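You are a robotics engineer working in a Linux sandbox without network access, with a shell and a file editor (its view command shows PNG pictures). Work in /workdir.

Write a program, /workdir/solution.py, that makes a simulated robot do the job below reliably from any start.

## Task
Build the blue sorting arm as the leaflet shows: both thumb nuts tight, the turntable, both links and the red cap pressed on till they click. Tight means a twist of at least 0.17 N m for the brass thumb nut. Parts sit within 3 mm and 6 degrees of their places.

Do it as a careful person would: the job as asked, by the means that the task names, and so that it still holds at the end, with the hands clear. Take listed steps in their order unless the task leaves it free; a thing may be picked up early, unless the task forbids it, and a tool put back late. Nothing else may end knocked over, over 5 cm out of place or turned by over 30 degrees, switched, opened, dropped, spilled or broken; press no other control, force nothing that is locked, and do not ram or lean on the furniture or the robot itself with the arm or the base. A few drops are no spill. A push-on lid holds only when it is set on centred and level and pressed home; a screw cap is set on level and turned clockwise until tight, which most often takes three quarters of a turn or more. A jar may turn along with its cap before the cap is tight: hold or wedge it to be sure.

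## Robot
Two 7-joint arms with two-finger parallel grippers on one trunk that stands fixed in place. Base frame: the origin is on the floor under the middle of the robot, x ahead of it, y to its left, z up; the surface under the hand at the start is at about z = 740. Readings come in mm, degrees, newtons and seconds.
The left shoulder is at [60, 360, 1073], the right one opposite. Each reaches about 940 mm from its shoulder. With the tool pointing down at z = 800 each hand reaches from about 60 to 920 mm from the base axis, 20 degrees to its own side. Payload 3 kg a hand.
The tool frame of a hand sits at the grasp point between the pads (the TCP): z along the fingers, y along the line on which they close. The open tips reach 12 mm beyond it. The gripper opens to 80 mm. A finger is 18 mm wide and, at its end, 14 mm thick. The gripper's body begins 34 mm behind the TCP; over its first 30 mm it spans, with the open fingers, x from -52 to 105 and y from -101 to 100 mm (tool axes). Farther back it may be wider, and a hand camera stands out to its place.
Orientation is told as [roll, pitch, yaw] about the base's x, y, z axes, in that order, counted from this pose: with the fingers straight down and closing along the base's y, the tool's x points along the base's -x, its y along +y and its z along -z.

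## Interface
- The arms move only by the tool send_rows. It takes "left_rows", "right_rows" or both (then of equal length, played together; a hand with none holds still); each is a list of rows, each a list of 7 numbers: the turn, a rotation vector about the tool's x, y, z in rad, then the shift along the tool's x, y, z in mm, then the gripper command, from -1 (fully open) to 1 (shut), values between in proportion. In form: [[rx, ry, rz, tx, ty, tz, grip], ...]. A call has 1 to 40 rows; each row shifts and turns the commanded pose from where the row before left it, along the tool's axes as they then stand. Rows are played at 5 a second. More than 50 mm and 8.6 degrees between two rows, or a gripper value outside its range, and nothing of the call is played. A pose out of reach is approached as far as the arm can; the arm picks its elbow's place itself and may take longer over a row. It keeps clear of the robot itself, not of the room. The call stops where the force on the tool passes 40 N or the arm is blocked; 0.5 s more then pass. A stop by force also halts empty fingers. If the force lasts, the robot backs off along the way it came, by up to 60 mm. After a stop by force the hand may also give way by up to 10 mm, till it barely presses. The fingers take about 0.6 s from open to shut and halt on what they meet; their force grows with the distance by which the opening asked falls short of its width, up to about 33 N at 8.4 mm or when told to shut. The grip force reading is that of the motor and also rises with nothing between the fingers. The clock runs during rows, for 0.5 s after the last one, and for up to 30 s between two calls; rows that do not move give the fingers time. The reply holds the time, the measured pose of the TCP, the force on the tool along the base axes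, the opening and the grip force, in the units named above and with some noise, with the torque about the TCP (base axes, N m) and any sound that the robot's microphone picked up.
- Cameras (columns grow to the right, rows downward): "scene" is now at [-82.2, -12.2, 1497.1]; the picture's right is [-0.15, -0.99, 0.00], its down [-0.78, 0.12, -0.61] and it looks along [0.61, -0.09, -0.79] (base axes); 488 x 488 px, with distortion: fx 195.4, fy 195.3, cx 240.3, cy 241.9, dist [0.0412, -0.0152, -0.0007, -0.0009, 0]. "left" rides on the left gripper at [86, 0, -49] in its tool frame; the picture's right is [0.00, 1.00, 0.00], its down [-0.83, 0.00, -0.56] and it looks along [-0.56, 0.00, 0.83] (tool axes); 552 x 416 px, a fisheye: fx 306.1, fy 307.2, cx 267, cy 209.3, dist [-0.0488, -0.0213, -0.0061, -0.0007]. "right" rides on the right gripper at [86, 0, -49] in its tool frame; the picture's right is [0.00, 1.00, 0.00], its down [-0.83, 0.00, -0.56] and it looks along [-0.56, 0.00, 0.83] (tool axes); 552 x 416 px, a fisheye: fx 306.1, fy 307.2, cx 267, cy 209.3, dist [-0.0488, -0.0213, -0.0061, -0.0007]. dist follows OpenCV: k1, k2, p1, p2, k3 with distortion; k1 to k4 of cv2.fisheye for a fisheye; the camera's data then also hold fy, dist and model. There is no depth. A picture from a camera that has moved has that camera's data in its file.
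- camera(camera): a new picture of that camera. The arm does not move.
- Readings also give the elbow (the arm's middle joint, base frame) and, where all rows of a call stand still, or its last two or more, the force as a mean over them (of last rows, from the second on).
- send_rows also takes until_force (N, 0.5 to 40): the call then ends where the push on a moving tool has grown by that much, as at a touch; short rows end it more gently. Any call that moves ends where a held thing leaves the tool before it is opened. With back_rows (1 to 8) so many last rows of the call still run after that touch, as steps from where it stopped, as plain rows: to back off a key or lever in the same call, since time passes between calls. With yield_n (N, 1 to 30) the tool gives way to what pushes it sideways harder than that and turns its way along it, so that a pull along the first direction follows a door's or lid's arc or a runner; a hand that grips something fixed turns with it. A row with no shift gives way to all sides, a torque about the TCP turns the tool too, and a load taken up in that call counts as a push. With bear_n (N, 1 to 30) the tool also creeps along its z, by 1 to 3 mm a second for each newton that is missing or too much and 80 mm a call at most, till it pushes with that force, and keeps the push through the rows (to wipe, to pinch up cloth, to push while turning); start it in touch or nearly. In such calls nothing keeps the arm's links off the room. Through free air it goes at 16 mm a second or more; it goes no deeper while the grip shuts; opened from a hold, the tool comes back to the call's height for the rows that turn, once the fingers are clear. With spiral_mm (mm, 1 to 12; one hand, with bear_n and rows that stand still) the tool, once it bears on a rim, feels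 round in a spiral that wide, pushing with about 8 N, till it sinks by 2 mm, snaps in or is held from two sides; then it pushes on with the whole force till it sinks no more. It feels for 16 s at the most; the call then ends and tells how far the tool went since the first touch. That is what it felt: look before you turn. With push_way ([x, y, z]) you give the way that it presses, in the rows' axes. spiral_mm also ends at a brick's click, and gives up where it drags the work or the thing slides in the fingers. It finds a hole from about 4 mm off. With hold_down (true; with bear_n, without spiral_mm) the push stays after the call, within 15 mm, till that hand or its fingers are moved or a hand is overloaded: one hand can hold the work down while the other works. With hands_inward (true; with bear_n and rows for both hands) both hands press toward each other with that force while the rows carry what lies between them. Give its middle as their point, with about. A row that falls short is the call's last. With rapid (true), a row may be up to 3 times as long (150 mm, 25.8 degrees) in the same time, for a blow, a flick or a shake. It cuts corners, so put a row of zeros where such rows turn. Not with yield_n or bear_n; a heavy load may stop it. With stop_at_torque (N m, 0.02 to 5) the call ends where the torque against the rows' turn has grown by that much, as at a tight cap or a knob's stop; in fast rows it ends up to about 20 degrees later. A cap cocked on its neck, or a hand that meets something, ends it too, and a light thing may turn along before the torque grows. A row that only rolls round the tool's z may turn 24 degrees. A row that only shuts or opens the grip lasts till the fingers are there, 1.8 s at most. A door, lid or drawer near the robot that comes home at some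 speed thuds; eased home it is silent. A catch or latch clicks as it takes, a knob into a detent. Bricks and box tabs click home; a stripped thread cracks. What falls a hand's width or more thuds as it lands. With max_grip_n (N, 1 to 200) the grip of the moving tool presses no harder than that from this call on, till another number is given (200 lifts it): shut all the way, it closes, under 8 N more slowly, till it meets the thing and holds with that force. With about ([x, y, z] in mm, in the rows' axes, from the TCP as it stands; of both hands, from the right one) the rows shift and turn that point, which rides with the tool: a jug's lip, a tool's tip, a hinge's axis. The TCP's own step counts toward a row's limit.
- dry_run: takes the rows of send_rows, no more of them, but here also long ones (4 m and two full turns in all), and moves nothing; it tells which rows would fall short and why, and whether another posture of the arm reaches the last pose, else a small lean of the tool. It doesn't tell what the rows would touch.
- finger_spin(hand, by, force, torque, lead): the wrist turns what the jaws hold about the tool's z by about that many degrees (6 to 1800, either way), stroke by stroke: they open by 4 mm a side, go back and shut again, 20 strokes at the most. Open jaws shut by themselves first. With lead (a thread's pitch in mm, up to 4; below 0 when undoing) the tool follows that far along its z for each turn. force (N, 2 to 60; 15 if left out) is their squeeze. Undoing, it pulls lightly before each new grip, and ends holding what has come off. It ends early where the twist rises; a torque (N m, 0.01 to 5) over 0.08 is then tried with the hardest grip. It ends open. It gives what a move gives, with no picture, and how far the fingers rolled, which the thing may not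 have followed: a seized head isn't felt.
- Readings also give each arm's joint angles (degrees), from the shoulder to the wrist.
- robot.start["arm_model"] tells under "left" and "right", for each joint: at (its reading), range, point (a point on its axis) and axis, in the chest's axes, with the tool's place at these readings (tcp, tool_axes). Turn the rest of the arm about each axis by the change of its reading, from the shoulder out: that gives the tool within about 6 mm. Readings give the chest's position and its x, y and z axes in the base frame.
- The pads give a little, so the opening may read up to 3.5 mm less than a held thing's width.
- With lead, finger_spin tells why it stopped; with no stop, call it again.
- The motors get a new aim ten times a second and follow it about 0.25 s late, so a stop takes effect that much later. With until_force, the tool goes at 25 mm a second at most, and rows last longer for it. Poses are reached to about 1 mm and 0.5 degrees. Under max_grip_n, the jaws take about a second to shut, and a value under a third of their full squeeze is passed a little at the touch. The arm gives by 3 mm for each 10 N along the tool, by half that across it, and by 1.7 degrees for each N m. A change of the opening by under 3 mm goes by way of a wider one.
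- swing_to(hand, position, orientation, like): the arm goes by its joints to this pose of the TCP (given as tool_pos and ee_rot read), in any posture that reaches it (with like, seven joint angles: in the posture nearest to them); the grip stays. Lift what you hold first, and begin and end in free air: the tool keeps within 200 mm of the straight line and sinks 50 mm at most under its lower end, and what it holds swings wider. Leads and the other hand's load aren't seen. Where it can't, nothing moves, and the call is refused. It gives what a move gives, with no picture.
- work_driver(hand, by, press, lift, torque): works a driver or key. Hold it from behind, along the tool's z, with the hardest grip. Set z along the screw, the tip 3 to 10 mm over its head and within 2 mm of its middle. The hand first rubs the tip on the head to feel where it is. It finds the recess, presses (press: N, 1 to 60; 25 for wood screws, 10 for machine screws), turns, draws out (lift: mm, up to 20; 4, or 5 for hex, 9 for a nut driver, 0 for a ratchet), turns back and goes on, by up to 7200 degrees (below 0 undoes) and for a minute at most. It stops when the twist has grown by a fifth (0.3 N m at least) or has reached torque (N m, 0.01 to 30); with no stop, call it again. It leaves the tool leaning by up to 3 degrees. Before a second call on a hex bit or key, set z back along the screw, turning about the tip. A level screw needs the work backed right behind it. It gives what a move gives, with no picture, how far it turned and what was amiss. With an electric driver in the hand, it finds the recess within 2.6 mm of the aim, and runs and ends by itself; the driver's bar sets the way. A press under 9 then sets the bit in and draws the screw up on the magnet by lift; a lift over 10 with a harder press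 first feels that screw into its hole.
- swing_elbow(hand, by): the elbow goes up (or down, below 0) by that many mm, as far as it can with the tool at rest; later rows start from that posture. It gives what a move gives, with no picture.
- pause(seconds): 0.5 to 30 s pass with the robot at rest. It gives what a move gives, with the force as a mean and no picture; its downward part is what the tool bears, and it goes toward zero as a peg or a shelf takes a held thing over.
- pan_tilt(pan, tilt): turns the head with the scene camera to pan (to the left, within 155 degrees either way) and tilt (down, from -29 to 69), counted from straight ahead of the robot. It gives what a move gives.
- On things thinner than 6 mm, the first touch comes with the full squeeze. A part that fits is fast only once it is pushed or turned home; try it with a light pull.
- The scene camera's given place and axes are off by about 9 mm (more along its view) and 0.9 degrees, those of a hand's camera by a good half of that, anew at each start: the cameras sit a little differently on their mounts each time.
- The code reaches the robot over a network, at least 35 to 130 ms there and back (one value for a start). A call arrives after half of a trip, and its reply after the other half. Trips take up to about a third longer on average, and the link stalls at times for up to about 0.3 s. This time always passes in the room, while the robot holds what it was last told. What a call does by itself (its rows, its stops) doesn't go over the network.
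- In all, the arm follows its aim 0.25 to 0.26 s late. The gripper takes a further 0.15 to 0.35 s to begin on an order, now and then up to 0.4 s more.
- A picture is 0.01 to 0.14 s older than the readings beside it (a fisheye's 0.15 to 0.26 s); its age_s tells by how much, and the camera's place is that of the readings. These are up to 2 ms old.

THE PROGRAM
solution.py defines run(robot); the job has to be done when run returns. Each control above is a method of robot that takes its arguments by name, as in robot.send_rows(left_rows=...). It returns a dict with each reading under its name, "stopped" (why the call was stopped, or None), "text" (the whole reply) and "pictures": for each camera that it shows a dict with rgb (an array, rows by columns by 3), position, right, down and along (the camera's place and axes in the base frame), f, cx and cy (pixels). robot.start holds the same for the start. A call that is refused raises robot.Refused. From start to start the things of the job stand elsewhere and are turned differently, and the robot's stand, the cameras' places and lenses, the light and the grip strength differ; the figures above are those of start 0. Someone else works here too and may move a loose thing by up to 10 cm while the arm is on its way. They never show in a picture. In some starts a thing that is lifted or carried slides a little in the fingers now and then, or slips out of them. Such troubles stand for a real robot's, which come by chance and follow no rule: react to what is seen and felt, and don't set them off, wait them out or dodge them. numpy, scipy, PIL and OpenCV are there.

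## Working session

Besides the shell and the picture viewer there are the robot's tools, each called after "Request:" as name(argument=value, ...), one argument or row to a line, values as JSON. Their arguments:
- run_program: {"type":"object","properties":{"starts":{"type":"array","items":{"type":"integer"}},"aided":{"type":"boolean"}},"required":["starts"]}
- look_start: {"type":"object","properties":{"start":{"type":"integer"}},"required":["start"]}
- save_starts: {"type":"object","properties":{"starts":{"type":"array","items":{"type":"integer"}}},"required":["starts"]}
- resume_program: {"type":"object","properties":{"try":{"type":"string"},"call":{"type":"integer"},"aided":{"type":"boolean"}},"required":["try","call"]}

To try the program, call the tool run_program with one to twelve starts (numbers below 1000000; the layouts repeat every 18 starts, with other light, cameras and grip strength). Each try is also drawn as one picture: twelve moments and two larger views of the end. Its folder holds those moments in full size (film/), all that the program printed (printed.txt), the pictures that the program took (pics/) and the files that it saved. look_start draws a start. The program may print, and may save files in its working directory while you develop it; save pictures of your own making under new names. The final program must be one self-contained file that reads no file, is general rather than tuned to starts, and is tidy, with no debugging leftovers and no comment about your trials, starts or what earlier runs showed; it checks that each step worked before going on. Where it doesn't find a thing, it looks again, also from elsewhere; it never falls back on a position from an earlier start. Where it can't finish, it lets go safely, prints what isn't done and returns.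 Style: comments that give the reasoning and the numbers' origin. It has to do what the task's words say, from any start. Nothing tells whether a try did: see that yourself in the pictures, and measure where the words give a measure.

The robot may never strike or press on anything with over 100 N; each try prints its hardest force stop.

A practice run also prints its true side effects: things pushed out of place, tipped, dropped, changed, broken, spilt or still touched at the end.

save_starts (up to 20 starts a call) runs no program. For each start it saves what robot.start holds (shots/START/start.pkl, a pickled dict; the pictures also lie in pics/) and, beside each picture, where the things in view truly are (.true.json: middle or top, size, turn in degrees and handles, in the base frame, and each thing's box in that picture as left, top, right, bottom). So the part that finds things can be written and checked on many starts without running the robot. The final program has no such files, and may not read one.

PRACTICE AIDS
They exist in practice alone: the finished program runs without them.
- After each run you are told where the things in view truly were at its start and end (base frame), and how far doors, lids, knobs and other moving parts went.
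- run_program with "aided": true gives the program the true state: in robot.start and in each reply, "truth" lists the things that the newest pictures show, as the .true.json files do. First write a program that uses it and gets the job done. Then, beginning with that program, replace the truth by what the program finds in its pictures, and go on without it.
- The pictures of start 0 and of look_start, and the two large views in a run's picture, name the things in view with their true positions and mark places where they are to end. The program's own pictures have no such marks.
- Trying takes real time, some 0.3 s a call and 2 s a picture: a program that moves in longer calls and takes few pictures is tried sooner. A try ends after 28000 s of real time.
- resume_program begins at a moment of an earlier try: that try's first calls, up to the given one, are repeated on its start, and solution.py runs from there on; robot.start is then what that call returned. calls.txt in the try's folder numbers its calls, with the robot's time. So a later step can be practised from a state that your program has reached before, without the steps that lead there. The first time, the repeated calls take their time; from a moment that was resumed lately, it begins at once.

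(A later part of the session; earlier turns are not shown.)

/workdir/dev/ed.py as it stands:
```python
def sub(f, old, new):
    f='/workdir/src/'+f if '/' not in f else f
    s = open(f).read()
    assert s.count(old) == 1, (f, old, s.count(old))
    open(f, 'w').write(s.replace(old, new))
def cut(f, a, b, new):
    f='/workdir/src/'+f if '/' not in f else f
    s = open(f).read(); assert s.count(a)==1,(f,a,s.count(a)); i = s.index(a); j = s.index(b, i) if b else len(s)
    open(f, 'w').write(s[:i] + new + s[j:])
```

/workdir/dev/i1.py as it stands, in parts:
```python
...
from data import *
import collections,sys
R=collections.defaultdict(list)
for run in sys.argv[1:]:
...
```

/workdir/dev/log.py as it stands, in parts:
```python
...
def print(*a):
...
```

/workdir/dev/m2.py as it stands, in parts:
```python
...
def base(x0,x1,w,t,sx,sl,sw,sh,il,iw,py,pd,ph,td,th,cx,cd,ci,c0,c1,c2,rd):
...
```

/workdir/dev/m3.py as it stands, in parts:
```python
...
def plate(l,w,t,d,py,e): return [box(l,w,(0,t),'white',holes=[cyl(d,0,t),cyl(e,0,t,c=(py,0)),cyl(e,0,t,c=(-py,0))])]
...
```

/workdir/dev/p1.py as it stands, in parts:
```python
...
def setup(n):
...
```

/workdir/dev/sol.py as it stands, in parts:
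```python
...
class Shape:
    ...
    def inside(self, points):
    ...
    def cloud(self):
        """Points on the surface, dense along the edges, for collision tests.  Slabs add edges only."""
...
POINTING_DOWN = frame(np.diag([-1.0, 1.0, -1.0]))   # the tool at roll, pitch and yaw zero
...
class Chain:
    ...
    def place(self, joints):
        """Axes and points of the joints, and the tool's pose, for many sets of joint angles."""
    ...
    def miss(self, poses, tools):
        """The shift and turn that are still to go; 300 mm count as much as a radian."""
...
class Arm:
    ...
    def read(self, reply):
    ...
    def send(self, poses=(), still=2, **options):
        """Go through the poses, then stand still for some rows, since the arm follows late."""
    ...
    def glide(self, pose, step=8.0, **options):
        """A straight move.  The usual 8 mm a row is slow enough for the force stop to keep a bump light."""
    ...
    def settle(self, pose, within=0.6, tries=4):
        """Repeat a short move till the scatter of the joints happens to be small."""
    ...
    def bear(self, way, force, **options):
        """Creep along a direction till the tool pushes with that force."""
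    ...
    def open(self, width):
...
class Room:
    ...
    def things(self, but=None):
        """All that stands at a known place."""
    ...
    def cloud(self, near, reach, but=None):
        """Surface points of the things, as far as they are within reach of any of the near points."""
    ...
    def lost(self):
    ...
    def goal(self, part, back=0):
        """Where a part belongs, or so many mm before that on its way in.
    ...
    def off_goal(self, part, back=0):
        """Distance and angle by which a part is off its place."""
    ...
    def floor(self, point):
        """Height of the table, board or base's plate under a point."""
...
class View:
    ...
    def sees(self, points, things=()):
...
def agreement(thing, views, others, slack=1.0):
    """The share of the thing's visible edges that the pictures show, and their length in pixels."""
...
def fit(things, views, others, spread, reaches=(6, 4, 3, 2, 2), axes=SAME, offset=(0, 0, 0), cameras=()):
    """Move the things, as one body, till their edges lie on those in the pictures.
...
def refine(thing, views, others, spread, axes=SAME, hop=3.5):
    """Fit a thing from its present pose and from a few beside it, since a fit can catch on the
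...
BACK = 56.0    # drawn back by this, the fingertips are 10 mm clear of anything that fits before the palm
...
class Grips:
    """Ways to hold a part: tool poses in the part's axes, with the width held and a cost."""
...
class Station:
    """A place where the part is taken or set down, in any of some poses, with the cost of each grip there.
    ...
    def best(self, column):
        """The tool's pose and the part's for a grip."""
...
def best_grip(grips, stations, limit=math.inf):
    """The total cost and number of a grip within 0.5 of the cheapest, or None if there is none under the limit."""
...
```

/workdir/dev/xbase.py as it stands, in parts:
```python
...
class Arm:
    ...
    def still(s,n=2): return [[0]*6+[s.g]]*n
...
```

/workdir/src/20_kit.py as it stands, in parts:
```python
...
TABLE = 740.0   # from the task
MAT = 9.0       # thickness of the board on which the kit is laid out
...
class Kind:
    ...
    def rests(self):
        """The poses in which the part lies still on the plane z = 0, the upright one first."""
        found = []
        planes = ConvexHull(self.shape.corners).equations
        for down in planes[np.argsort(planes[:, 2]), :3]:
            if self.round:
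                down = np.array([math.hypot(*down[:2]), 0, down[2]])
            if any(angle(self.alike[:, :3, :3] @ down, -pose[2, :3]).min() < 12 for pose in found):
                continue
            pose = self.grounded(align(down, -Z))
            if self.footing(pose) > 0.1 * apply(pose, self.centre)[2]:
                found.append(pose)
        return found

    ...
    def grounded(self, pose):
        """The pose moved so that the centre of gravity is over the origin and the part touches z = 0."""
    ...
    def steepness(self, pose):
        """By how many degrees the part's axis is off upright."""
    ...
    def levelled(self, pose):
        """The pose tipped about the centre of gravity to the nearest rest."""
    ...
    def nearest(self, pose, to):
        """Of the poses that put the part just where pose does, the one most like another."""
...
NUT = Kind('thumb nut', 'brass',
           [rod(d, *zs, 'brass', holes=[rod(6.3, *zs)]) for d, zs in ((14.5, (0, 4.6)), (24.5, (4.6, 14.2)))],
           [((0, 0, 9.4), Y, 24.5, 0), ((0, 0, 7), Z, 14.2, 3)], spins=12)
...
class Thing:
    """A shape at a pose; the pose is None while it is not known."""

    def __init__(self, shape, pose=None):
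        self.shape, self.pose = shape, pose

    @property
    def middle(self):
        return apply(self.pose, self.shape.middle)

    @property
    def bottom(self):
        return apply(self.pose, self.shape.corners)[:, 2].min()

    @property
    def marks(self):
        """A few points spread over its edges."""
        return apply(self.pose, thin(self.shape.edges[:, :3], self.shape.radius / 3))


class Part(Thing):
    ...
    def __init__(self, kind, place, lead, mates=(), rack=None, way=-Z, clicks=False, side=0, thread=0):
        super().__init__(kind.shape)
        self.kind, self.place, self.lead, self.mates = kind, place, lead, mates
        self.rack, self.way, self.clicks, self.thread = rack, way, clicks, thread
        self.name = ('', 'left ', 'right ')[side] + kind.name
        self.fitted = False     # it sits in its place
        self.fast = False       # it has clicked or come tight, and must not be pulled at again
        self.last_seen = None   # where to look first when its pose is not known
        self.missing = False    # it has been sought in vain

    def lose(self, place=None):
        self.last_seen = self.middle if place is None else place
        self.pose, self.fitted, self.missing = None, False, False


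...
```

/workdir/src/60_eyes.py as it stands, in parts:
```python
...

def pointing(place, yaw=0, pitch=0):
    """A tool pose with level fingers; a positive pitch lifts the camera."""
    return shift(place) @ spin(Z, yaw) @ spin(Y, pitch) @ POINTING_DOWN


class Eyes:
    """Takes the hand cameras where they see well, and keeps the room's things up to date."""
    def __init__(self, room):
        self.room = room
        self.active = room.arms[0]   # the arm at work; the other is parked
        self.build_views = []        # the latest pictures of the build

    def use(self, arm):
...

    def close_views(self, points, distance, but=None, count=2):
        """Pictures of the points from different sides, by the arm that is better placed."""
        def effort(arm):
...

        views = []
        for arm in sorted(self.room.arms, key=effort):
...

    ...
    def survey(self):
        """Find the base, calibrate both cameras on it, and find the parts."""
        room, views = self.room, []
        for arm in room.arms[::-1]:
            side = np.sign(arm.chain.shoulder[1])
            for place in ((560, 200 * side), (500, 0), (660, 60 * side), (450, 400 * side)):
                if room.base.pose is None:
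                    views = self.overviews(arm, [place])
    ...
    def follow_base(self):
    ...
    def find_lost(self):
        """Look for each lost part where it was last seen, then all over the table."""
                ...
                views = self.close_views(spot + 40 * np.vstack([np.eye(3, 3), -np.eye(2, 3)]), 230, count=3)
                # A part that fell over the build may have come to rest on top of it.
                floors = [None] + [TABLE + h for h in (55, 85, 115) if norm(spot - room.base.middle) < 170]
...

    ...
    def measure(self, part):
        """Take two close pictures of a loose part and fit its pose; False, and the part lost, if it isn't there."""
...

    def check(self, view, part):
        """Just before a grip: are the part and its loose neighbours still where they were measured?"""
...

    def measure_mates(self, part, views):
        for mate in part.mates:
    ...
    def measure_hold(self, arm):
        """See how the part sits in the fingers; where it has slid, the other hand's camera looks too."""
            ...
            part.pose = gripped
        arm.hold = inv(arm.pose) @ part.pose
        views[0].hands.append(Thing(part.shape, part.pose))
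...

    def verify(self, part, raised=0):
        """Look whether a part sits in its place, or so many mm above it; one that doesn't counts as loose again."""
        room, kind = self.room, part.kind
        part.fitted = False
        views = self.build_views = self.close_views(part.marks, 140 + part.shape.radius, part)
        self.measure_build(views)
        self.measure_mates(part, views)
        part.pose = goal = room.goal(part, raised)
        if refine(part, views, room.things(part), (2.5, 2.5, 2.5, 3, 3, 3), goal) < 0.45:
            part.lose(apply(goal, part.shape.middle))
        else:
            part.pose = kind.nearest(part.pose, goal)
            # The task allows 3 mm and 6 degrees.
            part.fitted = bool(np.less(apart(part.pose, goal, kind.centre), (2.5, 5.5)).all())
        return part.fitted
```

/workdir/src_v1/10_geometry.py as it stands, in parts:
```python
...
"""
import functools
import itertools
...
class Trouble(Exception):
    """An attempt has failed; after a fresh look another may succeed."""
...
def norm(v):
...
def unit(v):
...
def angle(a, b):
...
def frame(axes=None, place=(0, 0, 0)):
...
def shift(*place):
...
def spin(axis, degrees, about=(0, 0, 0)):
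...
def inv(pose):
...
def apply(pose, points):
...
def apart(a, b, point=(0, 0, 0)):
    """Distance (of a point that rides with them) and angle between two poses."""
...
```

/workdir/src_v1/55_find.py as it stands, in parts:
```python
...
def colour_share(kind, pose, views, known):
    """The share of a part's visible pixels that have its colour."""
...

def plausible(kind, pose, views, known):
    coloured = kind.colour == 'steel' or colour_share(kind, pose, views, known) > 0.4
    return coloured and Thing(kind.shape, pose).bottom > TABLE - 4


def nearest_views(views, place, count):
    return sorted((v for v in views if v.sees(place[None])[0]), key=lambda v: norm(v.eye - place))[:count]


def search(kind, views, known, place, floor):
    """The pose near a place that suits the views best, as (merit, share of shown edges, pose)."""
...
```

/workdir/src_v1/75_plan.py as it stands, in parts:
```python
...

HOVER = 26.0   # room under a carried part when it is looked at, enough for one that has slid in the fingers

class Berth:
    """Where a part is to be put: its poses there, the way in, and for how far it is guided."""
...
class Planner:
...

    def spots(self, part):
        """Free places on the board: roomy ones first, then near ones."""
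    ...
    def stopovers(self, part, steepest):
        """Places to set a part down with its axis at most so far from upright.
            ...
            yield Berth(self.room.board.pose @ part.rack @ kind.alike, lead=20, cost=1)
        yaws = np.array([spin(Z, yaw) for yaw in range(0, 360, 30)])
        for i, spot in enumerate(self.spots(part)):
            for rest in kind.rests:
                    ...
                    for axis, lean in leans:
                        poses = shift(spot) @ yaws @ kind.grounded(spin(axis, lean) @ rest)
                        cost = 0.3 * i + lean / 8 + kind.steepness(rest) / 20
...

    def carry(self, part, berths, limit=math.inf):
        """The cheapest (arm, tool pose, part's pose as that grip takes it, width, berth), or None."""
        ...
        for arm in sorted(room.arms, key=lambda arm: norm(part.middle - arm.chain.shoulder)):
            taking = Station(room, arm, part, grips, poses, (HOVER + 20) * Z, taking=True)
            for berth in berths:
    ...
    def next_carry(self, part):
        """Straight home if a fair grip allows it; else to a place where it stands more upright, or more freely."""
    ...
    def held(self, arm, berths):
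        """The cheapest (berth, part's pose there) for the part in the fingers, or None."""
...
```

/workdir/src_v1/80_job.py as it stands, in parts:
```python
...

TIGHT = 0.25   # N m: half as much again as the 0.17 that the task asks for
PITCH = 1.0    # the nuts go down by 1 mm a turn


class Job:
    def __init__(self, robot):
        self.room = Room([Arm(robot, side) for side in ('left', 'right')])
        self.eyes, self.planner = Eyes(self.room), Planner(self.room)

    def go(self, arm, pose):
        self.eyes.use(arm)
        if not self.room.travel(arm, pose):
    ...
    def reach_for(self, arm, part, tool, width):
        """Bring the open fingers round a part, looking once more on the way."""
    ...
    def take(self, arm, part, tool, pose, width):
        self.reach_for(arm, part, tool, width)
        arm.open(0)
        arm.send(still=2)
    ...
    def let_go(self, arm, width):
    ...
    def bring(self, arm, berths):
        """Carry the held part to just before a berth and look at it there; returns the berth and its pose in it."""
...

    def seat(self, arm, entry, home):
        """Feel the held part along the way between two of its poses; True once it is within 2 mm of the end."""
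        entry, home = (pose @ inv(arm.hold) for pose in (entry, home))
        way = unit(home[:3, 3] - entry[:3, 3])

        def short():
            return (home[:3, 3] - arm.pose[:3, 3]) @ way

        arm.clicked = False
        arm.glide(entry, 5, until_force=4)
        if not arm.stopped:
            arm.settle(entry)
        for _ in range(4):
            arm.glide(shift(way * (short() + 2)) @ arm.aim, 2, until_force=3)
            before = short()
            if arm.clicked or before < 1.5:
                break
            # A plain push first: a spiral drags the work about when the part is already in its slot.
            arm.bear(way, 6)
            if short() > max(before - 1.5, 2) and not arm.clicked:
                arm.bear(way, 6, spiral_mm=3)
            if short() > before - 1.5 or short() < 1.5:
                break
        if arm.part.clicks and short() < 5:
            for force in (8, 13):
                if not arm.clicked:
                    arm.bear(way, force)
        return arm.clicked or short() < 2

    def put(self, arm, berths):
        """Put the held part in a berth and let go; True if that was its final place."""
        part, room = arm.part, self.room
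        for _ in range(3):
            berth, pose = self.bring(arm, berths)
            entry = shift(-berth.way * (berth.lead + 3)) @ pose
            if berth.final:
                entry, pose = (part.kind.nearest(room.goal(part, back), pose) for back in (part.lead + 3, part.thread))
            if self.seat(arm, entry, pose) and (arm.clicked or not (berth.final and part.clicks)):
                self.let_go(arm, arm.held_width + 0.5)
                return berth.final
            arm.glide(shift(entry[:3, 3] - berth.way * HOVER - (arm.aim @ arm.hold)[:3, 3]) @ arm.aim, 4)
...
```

```bash
cd /workdir && python3 - <<'P'
import sys; sys.path.insert(0,'dev')
from ed import *
# ---- find
cut('55_find.py','def plausible(','def nearest_views','''def plausible(kind, pose, views, known):
    """Whether a part at that pose would have its colour in the pictures and something to lie on."""
    points = apply(pose, kind.shape.cloud)
    bottom = points[:, 2].min()
    borne = bottom < TABLE + 25 or cKDTree(points).query(
        np.vstack([apply(t.pose, t.shape.cloud) for t in known]), distance_upper_bound=8)[0].min() < 8
    return borne and bottom > TABLE - 4 and (kind.colour == 'steel' or colour_share(kind, pose, views, known) > 0.4)


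''')
# ---- eyes
f='60_eyes.py'
sub(f,'''    def close_views(self, points, distance, but=None, count=2):
        """Pictures of the points from different sides, by the arm that is better placed."""''','''    def close_views(self, points, distance, but=None, count=2, earlier=()):
        """The earlier pictures and some more of the points, all from different sides, by the arm that is better placed."""''')
sub(f,'''        views = []
        for arm in sorted(self.room.arms, key=effort):''','''        views, count = [*earlier], len(earlier) + count
        for arm in sorted(self.room.arms, key=effort):''')
sub(f,'''        room, views = self.room, []
        for arm in room.arms[::-1]:
            side =''','''        room, views = self.room, []
        for thing in (room.base, *room.parts):
            thing.pose = None
        for arm in room.arms[::-1]:
            side =''')
sub(f,'''                # A part that fell over the build may''','''                self.recheck(views)
                # A part that fell over the build may''')
cut(f,'    def check(self, view, part):','    def measure_mates','''    def shown(self, part, views):
        """The share of a known part's edges that the views show about where it should be, and their length."""
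        trial, known = Thing(part.shape, part.pose), self.room.things(part)
        fit([trial], views, known, (3, 3, 0.7, 1.5, 1.5, 4), (4, 3, 2))
        return agreement(trial, views, known, 1.5)

    def check(self, view, part):
        """Just before a grip: are the part and its loose neighbours still where they were measured?"""
        room, measured = self.room, part.pose
        for other in room.parts:
            if other.pose is not None and not other.fitted and norm(other.middle - part.middle) < 170 \\
                    and view.sees(other.marks).mean() > 0.7:
                share, length = self.shown(other, [view])
                if length > 60 and share < 0.35 and (other.kind.colour == 'steel' or colour_share(
                        other.kind, other.pose, [view], room.things(other)) < 0.4):
                    other.lose()
        if room.lost():
            raise Trouble(f'the {room.lost()[0].name} is not where it was')
        trial = Thing(part.shape, measured)
        share = refine(trial, [view], room.things(part), (3, 3, 0.3, 0.5, 0.5, 5))
        distance, turn = apart(part.kind.nearest(trial.pose, measured), measured, part.kind.centre)
        if share < 0.4 or distance > 2.5 or turn > 5:
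            raise Trouble('it has moved since it was measured')

    def recheck(self, views):
        """A part that only rests in its place can be knocked out by later work: verify any that the views miss."""
        for part in self.room.parts:
            if part.fitted and not part.fast:
                share, length = self.shown(part, views)
                if length > 200 and share < 0.45:
                    self.verify(part)

    def measure_build(self, views):
        """Fit the base and all that is on it as one body, since the board slides under some 14 N."""
        room, built = self.room, self.room.built()
        others, before = [t for t in room.things() if t not in built], [t.pose for t in built]
        found = []
        for play, reaches in ((2, (4, 3, 2, 2)), (12, (24, 16, 10, 6, 4, 3, 2, 2))):
            if not found or found[0][0] < 0.55:
                for thing, pose in zip(built, before):
                    thing.pose = pose
                fit(built, views, others, (play, play, 0.1, 0.05, 0.05, play / 3), reaches)
                found.append((agreement(room.base, views, built[1:] + others)[0] - play / 200, [t.pose for t in built]))
        for thing, pose in zip(built, max(found, key=lambda f: f[0])[1]):
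            thing.pose = pose
        if apart(room.base.pose, before[0])[0] > 3:
            for part in room.parts:
                if part in others and part.bottom > TABLE + MAT / 2:
                    part.pose = room.base.pose @ inv(before[0]) @ part.pose
        self.follow_base()

''')
cut(f,'            found = []\n            for turn in (0, -12','        arm.hold = inv(arm.pose)','''            views += [second] if second else []
            # It can only have turned between the pads and sunk along them; the less, the likelier.
            closing, spread, found = arm.pose[:3, 1], (8, 0.5, 8, 2, 15, 2), []
            for turn, sunk in itertools.product((0, -13, 13, -26, 26, -42, 42), (0, 8, 16, 24)):
                trial = Thing(part.shape, shift(sunk * (closing * closing[2] - Z))
                              @ spin(closing, turn, arm.pose[:3, 3]) @ gripped)
                fit([trial], views, known, spread, (10, 7, 5, 3, 2), arm.pose)
                found.append((agreement(trial, views, known)[0] - abs(turn) / 500 - sunk / 200, trial))
            trials = [trial for _, trial in sorted(found, key=lambda f: -f[0])[:3]]
            found = [(refine(t, views, known, spread, arm.pose, 5) - np.dot(apart(t.pose, gripped, part.kind.centre),
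                                                                            (1 / 250, 1 / 600)), t.pose) for t in trials]
            share, part.pose = max(found, key=lambda f: f[0])
        if share < 0.4:
            part.pose = gripped
''')
cut(f,'    def verify(self, part, raised=0):',None,'''    def verify(self, part, raised=0):
        """Look whether a part sits in its place, or so many mm above it; one that doesn't counts as loose again."""
        room, views = self.room, []
        part.fitted = False
        for leeway in (1, part.leeway):
            views = self.build_views = self.close_views(part.marks, 140 + part.shape.radius, part, earlier=views)
            self.measure_build(views)
            self.measure_mates(part, views)
            part.pose = goal = room.goal(part, raised)
            seen = refine(part, views, room.things(part), (2.5, 2.5, 2.5, 3, 3, 3), goal) > 0.45
            part.pose = part.kind.nearest(part.pose, goal)
            if seen and (room.off_goal(part, raised) < leeway * ALLOWED).all():
                part.fitted = True
                return True
        if not seen:
            part.lose(apply(goal, part.shape.middle))
        return False
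''')
sub(f,'def pointing(','ALLOWED = np.array([3.0, 6.0])   # mm and degrees by which a part may be off its place, from the task\n\n\ndef pointing(')
sub('20_kit.py','''    def lose(self, place=None):''','''    @property
    def leeway(self):
        """By what factor its miss may seem too large: pictures err by a millimetre, and a click tells more."""
        return 2.2 if self.fast else 1.3

    def lose(self, place=None):''')
sub('20_kit.py','it has clicked or come tight, and must','it has clicked, and must')

# ---- plan
f='75_plan.py'
sub(f,"HOVER = 26.0 ","YAWS = np.array([spin(Z, yaw) for yaw in range(0, 360, 30)])\nHOVER = 26.0 ")
sub(f,"        yaws = np.array([spin(Z, yaw) for yaw in range(0, 360, 30)])\n","")
sub(f,"shift(spot) @ yaws @","shift(spot) @ YAWS @")
sub(f,"    def spots(self, part):",'''    def way_out(self, part):
        """The move that frees a part: up, unless it is half way home."""
        return (HOVER + 20) * (-self.home(part).way if self.room.off_goal(part)[0] < part.lead + 2 else Z)

    def spots(self, part):''')
sub(f,"poses, (HOVER + 20) * Z, taking=True)","poses, self.way_out(part), taking=True)")
sub(f,"    def carry(self, part, berths",'''    def anywhere(self, arm):
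        """Stopovers for the part in the fingers; at worst it is put down as it hangs, from a little height."""
        hanging = arm.part.kind.grounded(frame((arm.pose @ arm.hold)[:3, :3]))
        return [*self.stopovers(arm.part, 180), *[Berth(shift(spot + height * Z) @ YAWS @ hanging, cost=8 + height)
                                                  for spot in self.spots(arm.part) for height in (0, 8, 20)]]

    def carry(self, part, berths''')

# ---- job
f='80_job.py'
cut(f,'TIGHT = 0.25','class Job','''PITCH = 1.0    # the nuts go down by 1 mm a turn
ATTEMPTS = 12  # carries for one part, stopovers included


''')
sub(f,'''        self.eyes, self.planner = Eyes(self.room), Planner(self.room)
''','''        self.eyes, self.planner = Eyes(self.room), Planner(self.room)
        self.setbacks = Trouble, robot.Refused
        self.twist = 0.25   # N m for the nuts: half as much again as the 0.17 that the task asks for
''')
sub(f,'''        self.reach_for(arm, part, tool, width)
        arm.open(0)''','''        out = self.planner.way_out(part)
        self.reach_for(arm, part, tool, width)
        arm.open(0)''')
sub(f,'''        part.fitted = False
        arm.glide(shift((HOVER + 20) * Z) @ arm.aim, 5, until_force=12)
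        if arm.stopped:
            arm.send(still=3)
''','''        part.fitted = part.fast = False
        arm.glide(shift(out) @ arm.aim, 5, until_force=12)
        if arm.stopped:
''')
cut(f,'    def seat(self, arm, entry, home):',None,'''    def seat(self, arm, entry, home):
        """Feel the held part along the way between two tool poses; returns how far short of the end it stays."""
        way = unit(home[:3, 3] - entry[:3, 3])

        def short():
            return (home[:3, 3] - arm.pose[:3, 3]) @ way

        arm.glide(entry, 5, until_force=4)
        if not arm.stopped:
            arm.settle(entry)
        for _ in range(4):
            arm.glide(shift(way * (short() + 2)) @ arm.aim, 2, until_force=3)
            before = short()
            if arm.clicked or before < 1.5:
                break
            # A plain push first: a spiral drags the work about when the part is already in its slot.
            arm.bear(way, 6)
            if short() > max(before - 1.5, 2.5) and not arm.clicked:
                arm.bear(way, 6, spiral_mm=3)
            if short() > before - 1.5 or short() < 1.5:
                break
        return short()

    def press(self, arm, home, way):
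        """Press a part that is on its shaft till it clicks."""
        if angle(way, -Z) < 45:
            for force in (8, 13, 18):
                if not arm.clicked:
                    arm.bear(way, force)
            return
        # Pushed from the side, the stack sways by some 4 mm and then is levered up, so that the shaft
        # no longer lines up.  So the pushes go past that sway, slope downward, and stay under the 14 N
        # at which the board slides.
        for depth, drop in ((4, 0.5), (6, 1.2), (7.5, 2), (3, 2.5), (8, 3)):
            if not arm.clicked and (depth < 4 or -arm.force @ way < 8):
                arm.glide(shift(depth * way - drop * Z) @ home, 2, until_force=7)
        arm.glide(home, 3)
        arm.settle(home, 1.5, 2)

    def insert(self, arm, berth, pose):
        """One go at sliding the held part into a berth; where it fails, the part is drawn back."""
        part = arm.part
        entry = shift(-berth.way * (berth.lead + 3)) @ pose
        if berth.final:
            entry, pose = (part.kind.nearest(self.room.goal(part, back), pose) for back in (part.lead + 3, part.thread))
        entry, home = entry @ inv(arm.hold), pose @ inv(arm.hold)
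        clicks, arm.clicked = berth.final and part.clicks, False
        short = self.seat(arm, entry, home)
        if clicks and short < 5:
            self.press(arm, home, berth.way)
        # Half of the shortest guided way, 6 mm, tells a part that is in from one that stands on the rim.
        if not (arm.clicked if clicks else short < 3):
            farthest = arm.pose
            arm.glide(shift(entry[:3, 3] - berth.way * HOVER - farthest[:3, 3]) @ arm.aim, 4, until_force=10)
            if not arm.stopped:
                return False
            arm.glide(farthest, 3, until_force=10)   # it holds against a pull, so it is on after all
        part.fast = clicks
        return True

    def lower(self, arm, pose):
        """Set the held part down by touch."""
        arm.glide(shift(4 * Z) @ pose @ inv(arm.hold), 4, until_force=3)
        if not arm.stopped:
            arm.glide(shift(-HOVER * Z) @ arm.aim, 2, until_force=3)

    def put(self, arm, berths):
        """Put the held part in a berth and let go; True if that was its final place."""
        for _ in range(3):
            berth, pose = self.bring(arm, berths)
            if not berth.lead:
                self.lower(arm, pose)
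            if not berth.lead or self.insert(arm, berth, pose):
                self.let_go(arm, arm.held_width + 0.5)
                return berth.final
        self.planner.balked.add(berth.final and arm.part)
        raise Trouble('it does not go in')

    def free_hands(self):
        for arm in self.room.arms:
            if arm.part:
                self.eyes.measure_hold(arm)
                self.put(arm, self.planner.anywhere(arm))

    def tighten(self, nut):
        """Screw a nut down from straight above, with the fingertips 2 mm short of its underside."""
        room = self.room
        grips = Grips([shift(0, 0, 14.2) @ POINTING_DOWN], [24.5], [0])
        nut.pose = shift(0, 0, max(nut.pose[2, 3] - room.goal(nut)[2, 3], 0)) @ room.goal(nut)
        stations = [Station(room, arm, nut, grips, nut.pose @ NUT.alike, HOVER * Z) for arm in room.arms]
        found = [(best[0] - 0.5 * (s.arm is self.eyes.active), s) for s in stations if (best := best_grip(grips, [s]))]
        if not found:
            raise Trouble('no hand reaches it from straight above')
        station = min(found, key=lambda f: f[0])[1]
        arm = station.arm
        self.reach_for(arm, nut, station.best(0)[0], 24.5)
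        arm.settle(station.best(0)[0])
        # Fingers that roll without taking the nut along must not run down onto the clamp plate.
        lowest = room.goal(nut)[2, 3] + 12.3
        for _ in range(4):
            turns = min((arm.pose[2, 3] - lowest) / PITCH, 3)
            if turns > 0.3 and not arm.stopped:
                # A lighter squeeze slips on the tight nut before the twist is felt to rise.
                arm.read(arm.robot.finger_spin(hand=arm.side, by=360 * turns, force=30, torque=self.twist, lead=PITCH))
                arm.aim, arm.asked = arm.pose, arm.opening
        tight = 'torque asked for' in arm.stopped
        arm.glide(arm.aim @ shift(-BACK * Z))
        if not tight:
            self.twist = 0.21   # a weak grip may slip short of 0.25
            raise Trouble('it did not come tight')

    def attempt(self, part):
        """One carry of the part, to its place or to a stopover."""
        eyes, planner = self.eyes, self.planner
        part.missing = False
        eyes.find_lost()
        if part.pose is None or not eyes.measure(part):
            raise Trouble('it is not to be seen')
        if not self.is_on(part):
            plan = planner.next_carry(part)
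            if not plan:
                raise Trouble('there is no grip on it')
            arm, tool, pose, width, berth = plan
            self.take(arm, part, tool, pose, width)
            if not self.put(arm, [berth]):
                return
            if not eyes.verify(part, part.thread):
                raise Trouble('it does not sit in its place')
        if part.thread:
            part.fitted = False
            self.tighten(part)
            if not eyes.verify(part):
                raise Trouble('it is tight, but not down on the clamp plate')
        part.pose, part.fitted = part.kind.nearest(part.pose, self.room.goal(part)), True

    def is_on(self, part):
        """Whether a part needs no more carrying: a nut is on its stud, another in its place and clicked if it should."""
        if part.thread:
            off = apply(inv(self.room.goal(part)), part.pose[:3, 3])
            return norm(off[:2]) < 4 and off[2] < part.thread + 3 and part.kind.steepness(part.pose) < 15
        return part.fast == part.clicks and (self.room.off_goal(part) < (part.leeway if part.fast else 1) * ALLOWED).all()

    def persist(self, what, action, *arguments):
        """Do something that may meet a setback; False, and a word on it, if it did."""
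        try:
            action(*arguments)
        except self.setbacks as setback:
            print(f'{what}: {setback}')
            return False
        return True

    def build(self):
        """Work on the first part that is not in its place, till none is left or one has used up its attempts."""
        room, eyes, attempts = self.room, self.eyes, collections.Counter()
        while part := next((part for part in room.parts if not part.fitted), None):
            attempts[part] += 1
            if attempts[part] > ATTEMPTS:
                break
            self.persist(part.name, self.step, part)

    def step(self, part):
        room, eyes = self.room, self.eyes
        self.free_hands()
        # Where a part would not go in, the fault may be with what it goes into.
        if part in self.planner.balked:
            self.planner.balked.remove(part)
            if not all([eyes.verify(mate) for mate in part.mates]):
                raise Trouble('what it goes on is out of place')
        self.attempt(part)
        if part.fitted:
            for arm in room.arms:
                arm.shunned.clear()
            last = all(part.fitted for part in room.parts)
            eyes.recheck(eyes.close_views(room.base.marks + 60 * Z, 260) if last else eyes.build_views)

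    def finish(self):
        """Set down what is still held, and take both hands clear."""
        any(self.persist('setting down', self.free_hands) for _ in range(3))
        for arm in self.room.arms:
            any(self.persist('clearing the hands', self.eyes.park, arm) for _ in range(3))


def run(robot):
    job = Job(robot)
    try:
        if any(job.persist('looking round', job.eyes.survey) for _ in range(3)):
            job.build()
    finally:
        job.finish()
        left = [part.name for part in job.room.parts if not part.fitted]
        print('Not done: ' + ', '.join(left) if left else 'The sorting arm is built.')
''')
sub('75_plan.py','''        self.room = room

    def home''','''        self.room = room
        self.balked = set()

    def home''')
sub('10_geometry.py','import functools','import collections\nimport functools')
P
./build.sh
```

```text
(no output)
```

```bash
cd /workdir && python3 - <<'P'
import sys; sys.path.insert(0,'dev')
from ed import *
f='80_job.py'
sub('75_plan.py',"        self.balked = set()\n","")
sub('20_kit.py',"        self.last_seen = None ","        self.balked = False     # it would not go in\n        self.last_seen = None ")
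sub(f,"        self.planner.balked.add(berth.final and arm.part)\n","        arm.part.balked = berth.final\n")
sub(f,"        self.setbacks = Trouble, robot.Refused\n","")
sub(f,'''            farthest = arm.pose
''','''            farthest = arm.pose
            arm.glide(shift(-3 * berth.way) @ farthest)   # the push ends first, lest that pass for a pull
''')
sub(f,"arm.glide(shift(entry[:3, 3] - berth.way * HOVER - farthest[:3, 3]) @ arm.aim, 4, until_force=10)","arm.glide(shift(-berth.way * HOVER) @ entry, 4, until_force=10)")
cut(f,'    def persist(self',None,'''    def advance(self, part):
        """One step toward having a part in its place."""
        room, eyes = self.room, self.eyes
        self.free_hands()
        if part.balked:   # the fault may be with what it goes into
            part.balked = False
            if not all([eyes.verify(mate) for mate in part.mates]):
                raise Trouble('what it goes on is out of place')
        self.attempt(part)
        if part.fitted:
            for arm in room.arms:
                arm.shunned.clear()
            last = all(part.fitted for part in room.parts)
            eyes.recheck(eyes.close_views(room.base.marks + 60 * Z, 260) if last else eyes.build_views)

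    def build(self):
        """Work on the first part that is not in its place, till none is left or one has used up its attempts."""
        attempts = collections.Counter()
        while (part := next((p for p in self.room.parts if not p.fitted), None)) and attempts[part] < ATTEMPTS:
            attempts[part] += 1
            succeeds(part.name, self.advance, part)

    def finish(self):
        """Set down what is still held, and take both hands clear."""
        any(succeeds('setting down', self.free_hands) for _ in range(3))
        for arm in self.room.arms:
            any(succeeds('clearing the hands', self.eyes.park, arm) for _ in range(3))


def succeeds(what, action, *arguments):
    """Whether an action goes through.  After a Trouble, a refused call or any other fault the robot stands still."""
    try:
        action(*arguments)
    except Exception as fault:
        print(f'{what}: {fault}')
        return False
    return True


def run(robot):
    job = Job(robot)
    if any(succeeds('looking round', job.eyes.survey) for _ in range(3)):
        job.build()
    job.finish()
    left = [part.name for part in job.room.parts if not part.fitted]
    print('Not done: ' + ', '.join(left) if left else 'The sorting arm is built.')
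''')
P
./build.sh; cat > dev/p3.py <<'P'
"""planner on random drop poses: python3 p3.py seed count"""
from p1 import *
np.set_printoptions(suppress=True,linewidth=200,precision=0)
def scenario(rng):
    n=int(rng.integers(18)); room=setup(n); k=int(rng.integers(len(room.parts))); B=room.base.pose
    for p in room.parts[:k]: p.pose=room.goal(p); p.fitted=True
    p=room.parts[k]
    for _ in range(300):
        r=int(rng.integers(len(p.kind.rests)))
        where=p.place[:3,3]+rng.normal(size=3)*55 if rng.random()<.6 else np.array([rng.uniform(-230,130),rng.uniform(-340,340),0])
        pose=shift(*apply(B,where)[:2],0)@spin(Z,rng.uniform(0,360))@p.kind.rests[r]
        pts=apply(pose,p.shape.corners); low=pts[pts[:,2]<1]
        fl=room.floor(pose[:3,3])
        if max(room.floor(q) for q in low[::max(1,len(low)//8)])>fl: continue
        pose=shift(0,0,fl)@pose; old=p.pose; p.pose=pose
        c=apply(pose,p.shape.cloud); o=room.cloud(c,10,p); o=o[o[:,2]>fl+1]
        if len(o) and cKDTree(o).query(c)[0].min()<2: p.pose=old; continue
        if any(t.shape.inside(apply(inv(t.pose),c+Z*.6)).any() for t in room.things(p)): p.pose=old; continue
        return n,room,p,r
def play(room,p):
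    pl=Planner(room); out=[]
    for hop in range(5):
        plan=pl.next_carry(p)
        if not plan:
            d=hasattr(pl,'drag') and pl.drag(p)
            if not d: return out+['NOPLAN']
            p.pose=shift(d[2])@p.pose; p.pose=shift(0,0,room.floor(p.middle)-p.bottom)@p.pose; out.append('drag'); continue
        arm,tool_,pose,w,berth=plan; g=inv(pose)@tool_
        arm.part,arm.hold,arm.held_width=p,inv(g),w-.5; h=pl.held(arm,[berth]); arm.part=None
        if berth.final: return out+['home']
        out.append('stop%.0f'%p.kind.steepness(h[1]))
        p.pose=p.kind.levelled(h[1]); p.pose=shift(0,0,749-p.bottom)@p.pose
    return out+['LOOP']
if __name__=='__main__':
    seeds=map(int,sys.argv[2:]) if sys.argv[1]=='s' else range(int(sys.argv[1]),int(sys.argv[2]))
    for seed in seeds:
        sc=scenario(np.random.default_rng(seed))
        if not sc: continue
        n,room,p,r=sc; t0=time.time(); at=apply(inv(room.base.pose),p.middle); st=p.kind.steepness(p.pose)
        print(seed,'L',n,p.name,'rest',r,'steep %.0f'%st,at,play(room,p),'%.0fs'%(time.time()-t0),flush=True)
P
cd dev; export OMP_NUM_THREADS=1 OPENBLAS_NUM_THREADS=1; (timeout 500 python3 p3.py 0 100 > /tmp/a.txt 2>&1 &  timeout 500 python3 p3.py 100 200 > /tmp/b.txt 2>&1; wait); cat /tmp/a.txt /tmp/b.txt > /tmp/drop.txt; wc -l /tmp/drop.txt; grep -c -e NOPLAN -e LOOP /tmp/drop.txt; grep -e NOPLAN -e LOOP -e Error /tmp/drop.txt | sort -k4,5
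```

```text
200 /tmp/drop.txt
83
138 L 11 bridge rest 2 steep 180 [-59. -74.  17.] ['NOPLAN'] 4s
154 L 5 bridge rest 1 steep 148 [-81.  26.  18.] ['NOPLAN'] 4s
16 L 9 bridge rest 1 steep 148 [ -20. -286.   10.] ['NOPLAN'] 5s
180 L 4 bridge rest 1 steep 148 [ 49. -41.  18.] ['NOPLAN'] 4s
45 L 16 bridge rest 1 steep 148 [-85. -47.  18.] ['NOPLAN'] 4s
52 L 17 bridge rest 1 steep 148 [-60.  31.  18.] ['NOPLAN'] 4s
59 L 14 bridge rest 2 steep 180 [-193.  295.    9.] ['stop180', 'stop180', 'stop180', 'stop180', 'stop180', 'LOOP'] 15s
62 L 8 bridge rest 1 steep 148 [-129.  133.   10.] ['NOPLAN'] 4s
87 L 11 bridge rest 2 steep 180 [ 87. -57.   9.] ['NOPLAN'] 2s
89 L 15 bridge rest 2 steep 180 [   8. -139.    9.] ['stop180', 'stop180', 'stop180', 'stop180', 'stop180', 'LOOP'] 14s
92 L 8 bridge rest 2 steep 180 [-78. -46.  17.] ['NOPLAN'] 4s
112 L 3 clamp plate rest 0 steep 0 [118. 200.   3.] ['NOPLAN'] 1s
113 L 5 clamp plate rest 1 steep 90 [-123.   54.   26.] ['NOPLAN'] 0s
149 L 5 clamp plate rest 1 steep 90 [ 55. -26.  26.] ['NOPLAN'] 0s
162 L 9 clamp plate rest 1 steep 90 [  63. -337.   18.] ['NOPLAN'] 0s
167 L 13 clamp plate rest 1 steep 90 [ 50. -36.  26.] ['NOPLAN'] 0s
171 L 14 clamp plate rest 1 steep 90 [-106.  -28.   26.] ['NOPLAN'] 0s
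173 L 14 clamp plate rest 1 steep 90 [-98. -72.  26.] ['NOPLAN'] 0s
188 L 7 clamp plate rest 1 steep 90 [-10. 152.  18.] ['NOPLAN'] 0s
3 L 14 clamp plate rest 1 steep 90 [-51.  32.  26.] ['NOPLAN'] 0s
44 L 12 clamp plate rest 1 steep 90 [44. 34. 26.] ['NOPLAN'] 0s
124 L 15 electromagnet rest 1 steep 90 [56. 99. 10.] ['NOPLAN'] 7s
170 L 14 electromagnet rest 1 steep 90 [ 135. -216.   10.] ['NOPLAN'] 6s
42 L 1 electromagnet rest 1 steep 90 [  39. -279.   10.] ['NOPLAN'] 6s
110 L 10 forearm rest 1 steep 158 [ -89. -183.    2.] ['NOPLAN'] 0s
118 L 7 forearm rest 1 steep 158 [-50. 267.   2.] ['NOPLAN'] 0s
196 L 4 forearm rest 1 steep 158 [-50. 234.   2.] ['NOPLAN'] 0s
197 L 16 forearm rest 1 steep 158 [-205. -317.    2.] ['NOPLAN'] 0s
66 L 16 forearm rest 1 steep 158 [-166. -200.    2.] ['NOPLAN'] 0s
74 L 3 forearm rest 1 steep 158 [ -2. 262.   2.] ['NOPLAN'] 0s
79 L 1 forearm rest 1 steep 158 [-200. -263.    2.] ['NOPLAN'] 0s
126 L 5 large servo rest 0 steep 0 [128.  49.  24.] ['NOPLAN'] 6s
195 L 4 large servo rest 4 steep 90 [ 24. 193.  10.] ['NOPLAN'] 2s
114 L 2 left link rest 2 steep 90 [-85.  -3.  17.] ['NOPLAN'] 2s
115 L 11 left link rest 2 steep 90 [-37.   4.  17.] ['NOPLAN'] 2s
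15 L 16 left link rest 3 steep 90 [-77. 109.   3.] ['NOPLAN'] 0s
23 L 0 left link rest 1 steep 90 [-31.  41.  17.] ['NOPLAN'] 2s
27 L 0 left link rest 2 steep 90 [-60.  77.  17.] ['NOPLAN'] 2s
47 L 1 left link rest 2 steep 90 [-106.  -24.   17.] ['NOPLAN'] 1s
80 L 16 left link rest 0 steep 90 [-68. -12.  11.] ['NOPLAN'] 2s
96 L 14 left link rest 3 steep 90 [-101.   31.   11.] ['stop90', 'stop90', 'stop90', 'stop90', 'stop90', 'LOOP'] 5s
139 L 7 left side plate rest 2 steep 90 [-55.  57.  11.] ['NOPLAN'] 3s
143 L 16 left side plate rest 2 steep 90 [-62.  31.  11.] ['NOPLAN'] 2s
1 L 8 left small servo rest 5 steep 180 [21. 45. 22.] ['NOPLAN'] 10s
135 L 8 left small servo rest 5 steep 180 [ 122. -187.   14.] ['NOPLAN'] 7s
160 L 1 left small servo rest 3 steep 90 [40. 55. 19.] ['NOPLAN'] 3s
186 L 0 left small servo rest 4 steep 90 [-73. -21.  19.] ['NOPLAN'] 3s
39 L 17 left small servo rest 1 steep 64 [-49. -32.  22.] ['NOPLAN'] 4s
63 L 8 left small servo rest 5 steep 180 [-7. 97. 14.] ['NOPLAN'] 7s
99 L 17 left small servo rest 0 steep 0 [105.  68.  14.] ['NOPLAN'] 4s
11 L 2 left thumb nut rest 2 steep 180 [-220. -239.   -2.] ['NOPLAN'] 2s
116 L 4 left thumb nut rest 1 steep 90 [113.   6.  12.] ['stop90', 'stop90', 'stop90', 'stop90', 'stop90', 'LOOP'] 19s
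132 L 15 left thumb nut rest 2 steep 180 [-53.  -7.  15.] ['stop180', 'stop180', 'stop180', 'stop180', 'stop180', 'LOOP'] 8s
136 L 17 left thumb nut rest 1 steep 90 [ 85. 103.  12.] ['NOPLAN'] 4s
172 L 6 left thumb nut rest 2 steep 180 [-39. 147.   7.] ['stop180', 'stop180', 'stop180', 'stop180', 'stop180', 'LOOP'] 9s
32 L 15 left thumb nut rest 2 steep 180 [ 99. -62.   7.] ['stop106', 'stop90', 'stop90', 'stop90', 'stop90', 'LOOP'] 15s
106 L 9 red cap rest 1 steep 90 [44. 27. 16.] ['NOPLAN'] 4s
51 L 6 red cap rest 2 steep 180 [-41. -18.  14.] ['NOPLAN'] 2s
93 L 17 red cap rest 1 steep 90 [-75.  32.  16.] ['NOPLAN'] 4s
98 L 6 red cap rest 2 steep 180 [-72.  24.  14.] ['NOPLAN'] 2s
105 L 5 right link rest 3 steep 90 [ 91. -21.  11.] ['stop90', 'stop90', 'stop90', 'stop90', 'stop90', 'LOOP'] 8s
121 L 4 right link rest 1 steep 90 [-22.  66.  17.] ['NOPLAN'] 2s
128 L 12 right link rest 1 steep 90 [-216. -129.    9.] ['stop90', 'stop90', 'stop90', 'stop90', 'stop90', 'LOOP'] 8s
131 L 8 right link rest 1 steep 90 [-25.  59.  17.] ['NOPLAN'] 1s
192 L 14 right link rest 0 steep 90 [-82.  42.  11.] ['NOPLAN'] 2s
199 L 7 right link rest 0 steep 90 [ -24. -166.    3.] ['stop90', 'stop90', 'stop90', 'stop90', 'stop90', 'LOOP'] 6s
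43 L 9 right link rest 1 steep 90 [ -50. -158.    9.] ['stop90', 'stop90', 'stop90', 'stop90', 'stop90', 'LOOP'] 8s
57 L 1 right link rest 1 steep 90 [118.  36.   9.] ['stop90', 'stop90', 'stop90', 'stop90', 'stop90', 'LOOP'] 9s
97 L 2 right link rest 0 steep 90 [ -54. -124.    3.] ['stop90', 'stop90', 'stop90', 'stop90', 'stop90', 'LOOP'] 3s
61 L 7 right side plate rest 2 steep 90 [-20. 106.   3.] ['NOPLAN'] 3s
130 L 13 right small servo rest 0 steep 0 [-59. -32.  22.] ['NOPLAN'] 4s
151 L 13 right small servo rest 5 steep 180 [-226.  336.    5.] ['stop106', 'stop90', 'stop90', 'stop90', 'stop90', 'LOOP'] 18s
165 L 10 right small servo rest 5 steep 180 [107. 247.  14.] ['stop106', 'stop90', 'stop90', 'stop90', 'stop90', 'LOOP'] 19s
189 L 7 right small servo rest 5 steep 180 [-38. -41.  22.] ['NOPLAN'] 10s
38 L 4 right small servo rest 1 steep 64 [-51. -43.  22.] ['NOPLAN'] 4s
152 L 12 right thumb nut rest 1 steep 90 [  7. -90.  12.] ['stop90', 'stop90', 'stop90', 'stop90', 'stop90', 'LOOP'] 18s
30 L 1 right thumb nut rest 2 steep 180 [-12. -72.  15.] ['stop106', 'stop90', 'stop90', 'stop90', 'stop90', 'LOOP'] 15s
88 L 9 right thumb nut rest 2 steep 180 [ 18. 110.   7.] ['NOPLAN'] 1s
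155 L 2 turntable rest 2 steep 180 [-179.  103.   10.] ['stop180', 'stop180', 'stop180', 'stop180', 'stop180', 'LOOP'] 15s
187 L 10 turntable rest 2 steep 180 [-167.  145.   10.] ['stop180', 'stop180', 'stop180', 'stop180', 'stop180', 'LOOP'] 18s
20 L 16 turntable rest 2 steep 180 [ 118. -140.   10.] ['stop180', 'stop180', 'stop180', 'stop180', 'stop180', 'LOOP'] 13s
91 L 13 turntable rest 2 steep 180 [-125.  253.   10.] ['stop180', 'stop180', 'stop180', 'stop180', 'stop180', 'LOOP'] 12s
100 L 13 wooden head rest 0 steep 0 [-80. -53.  23.] ['NOPLAN'] 8s
```

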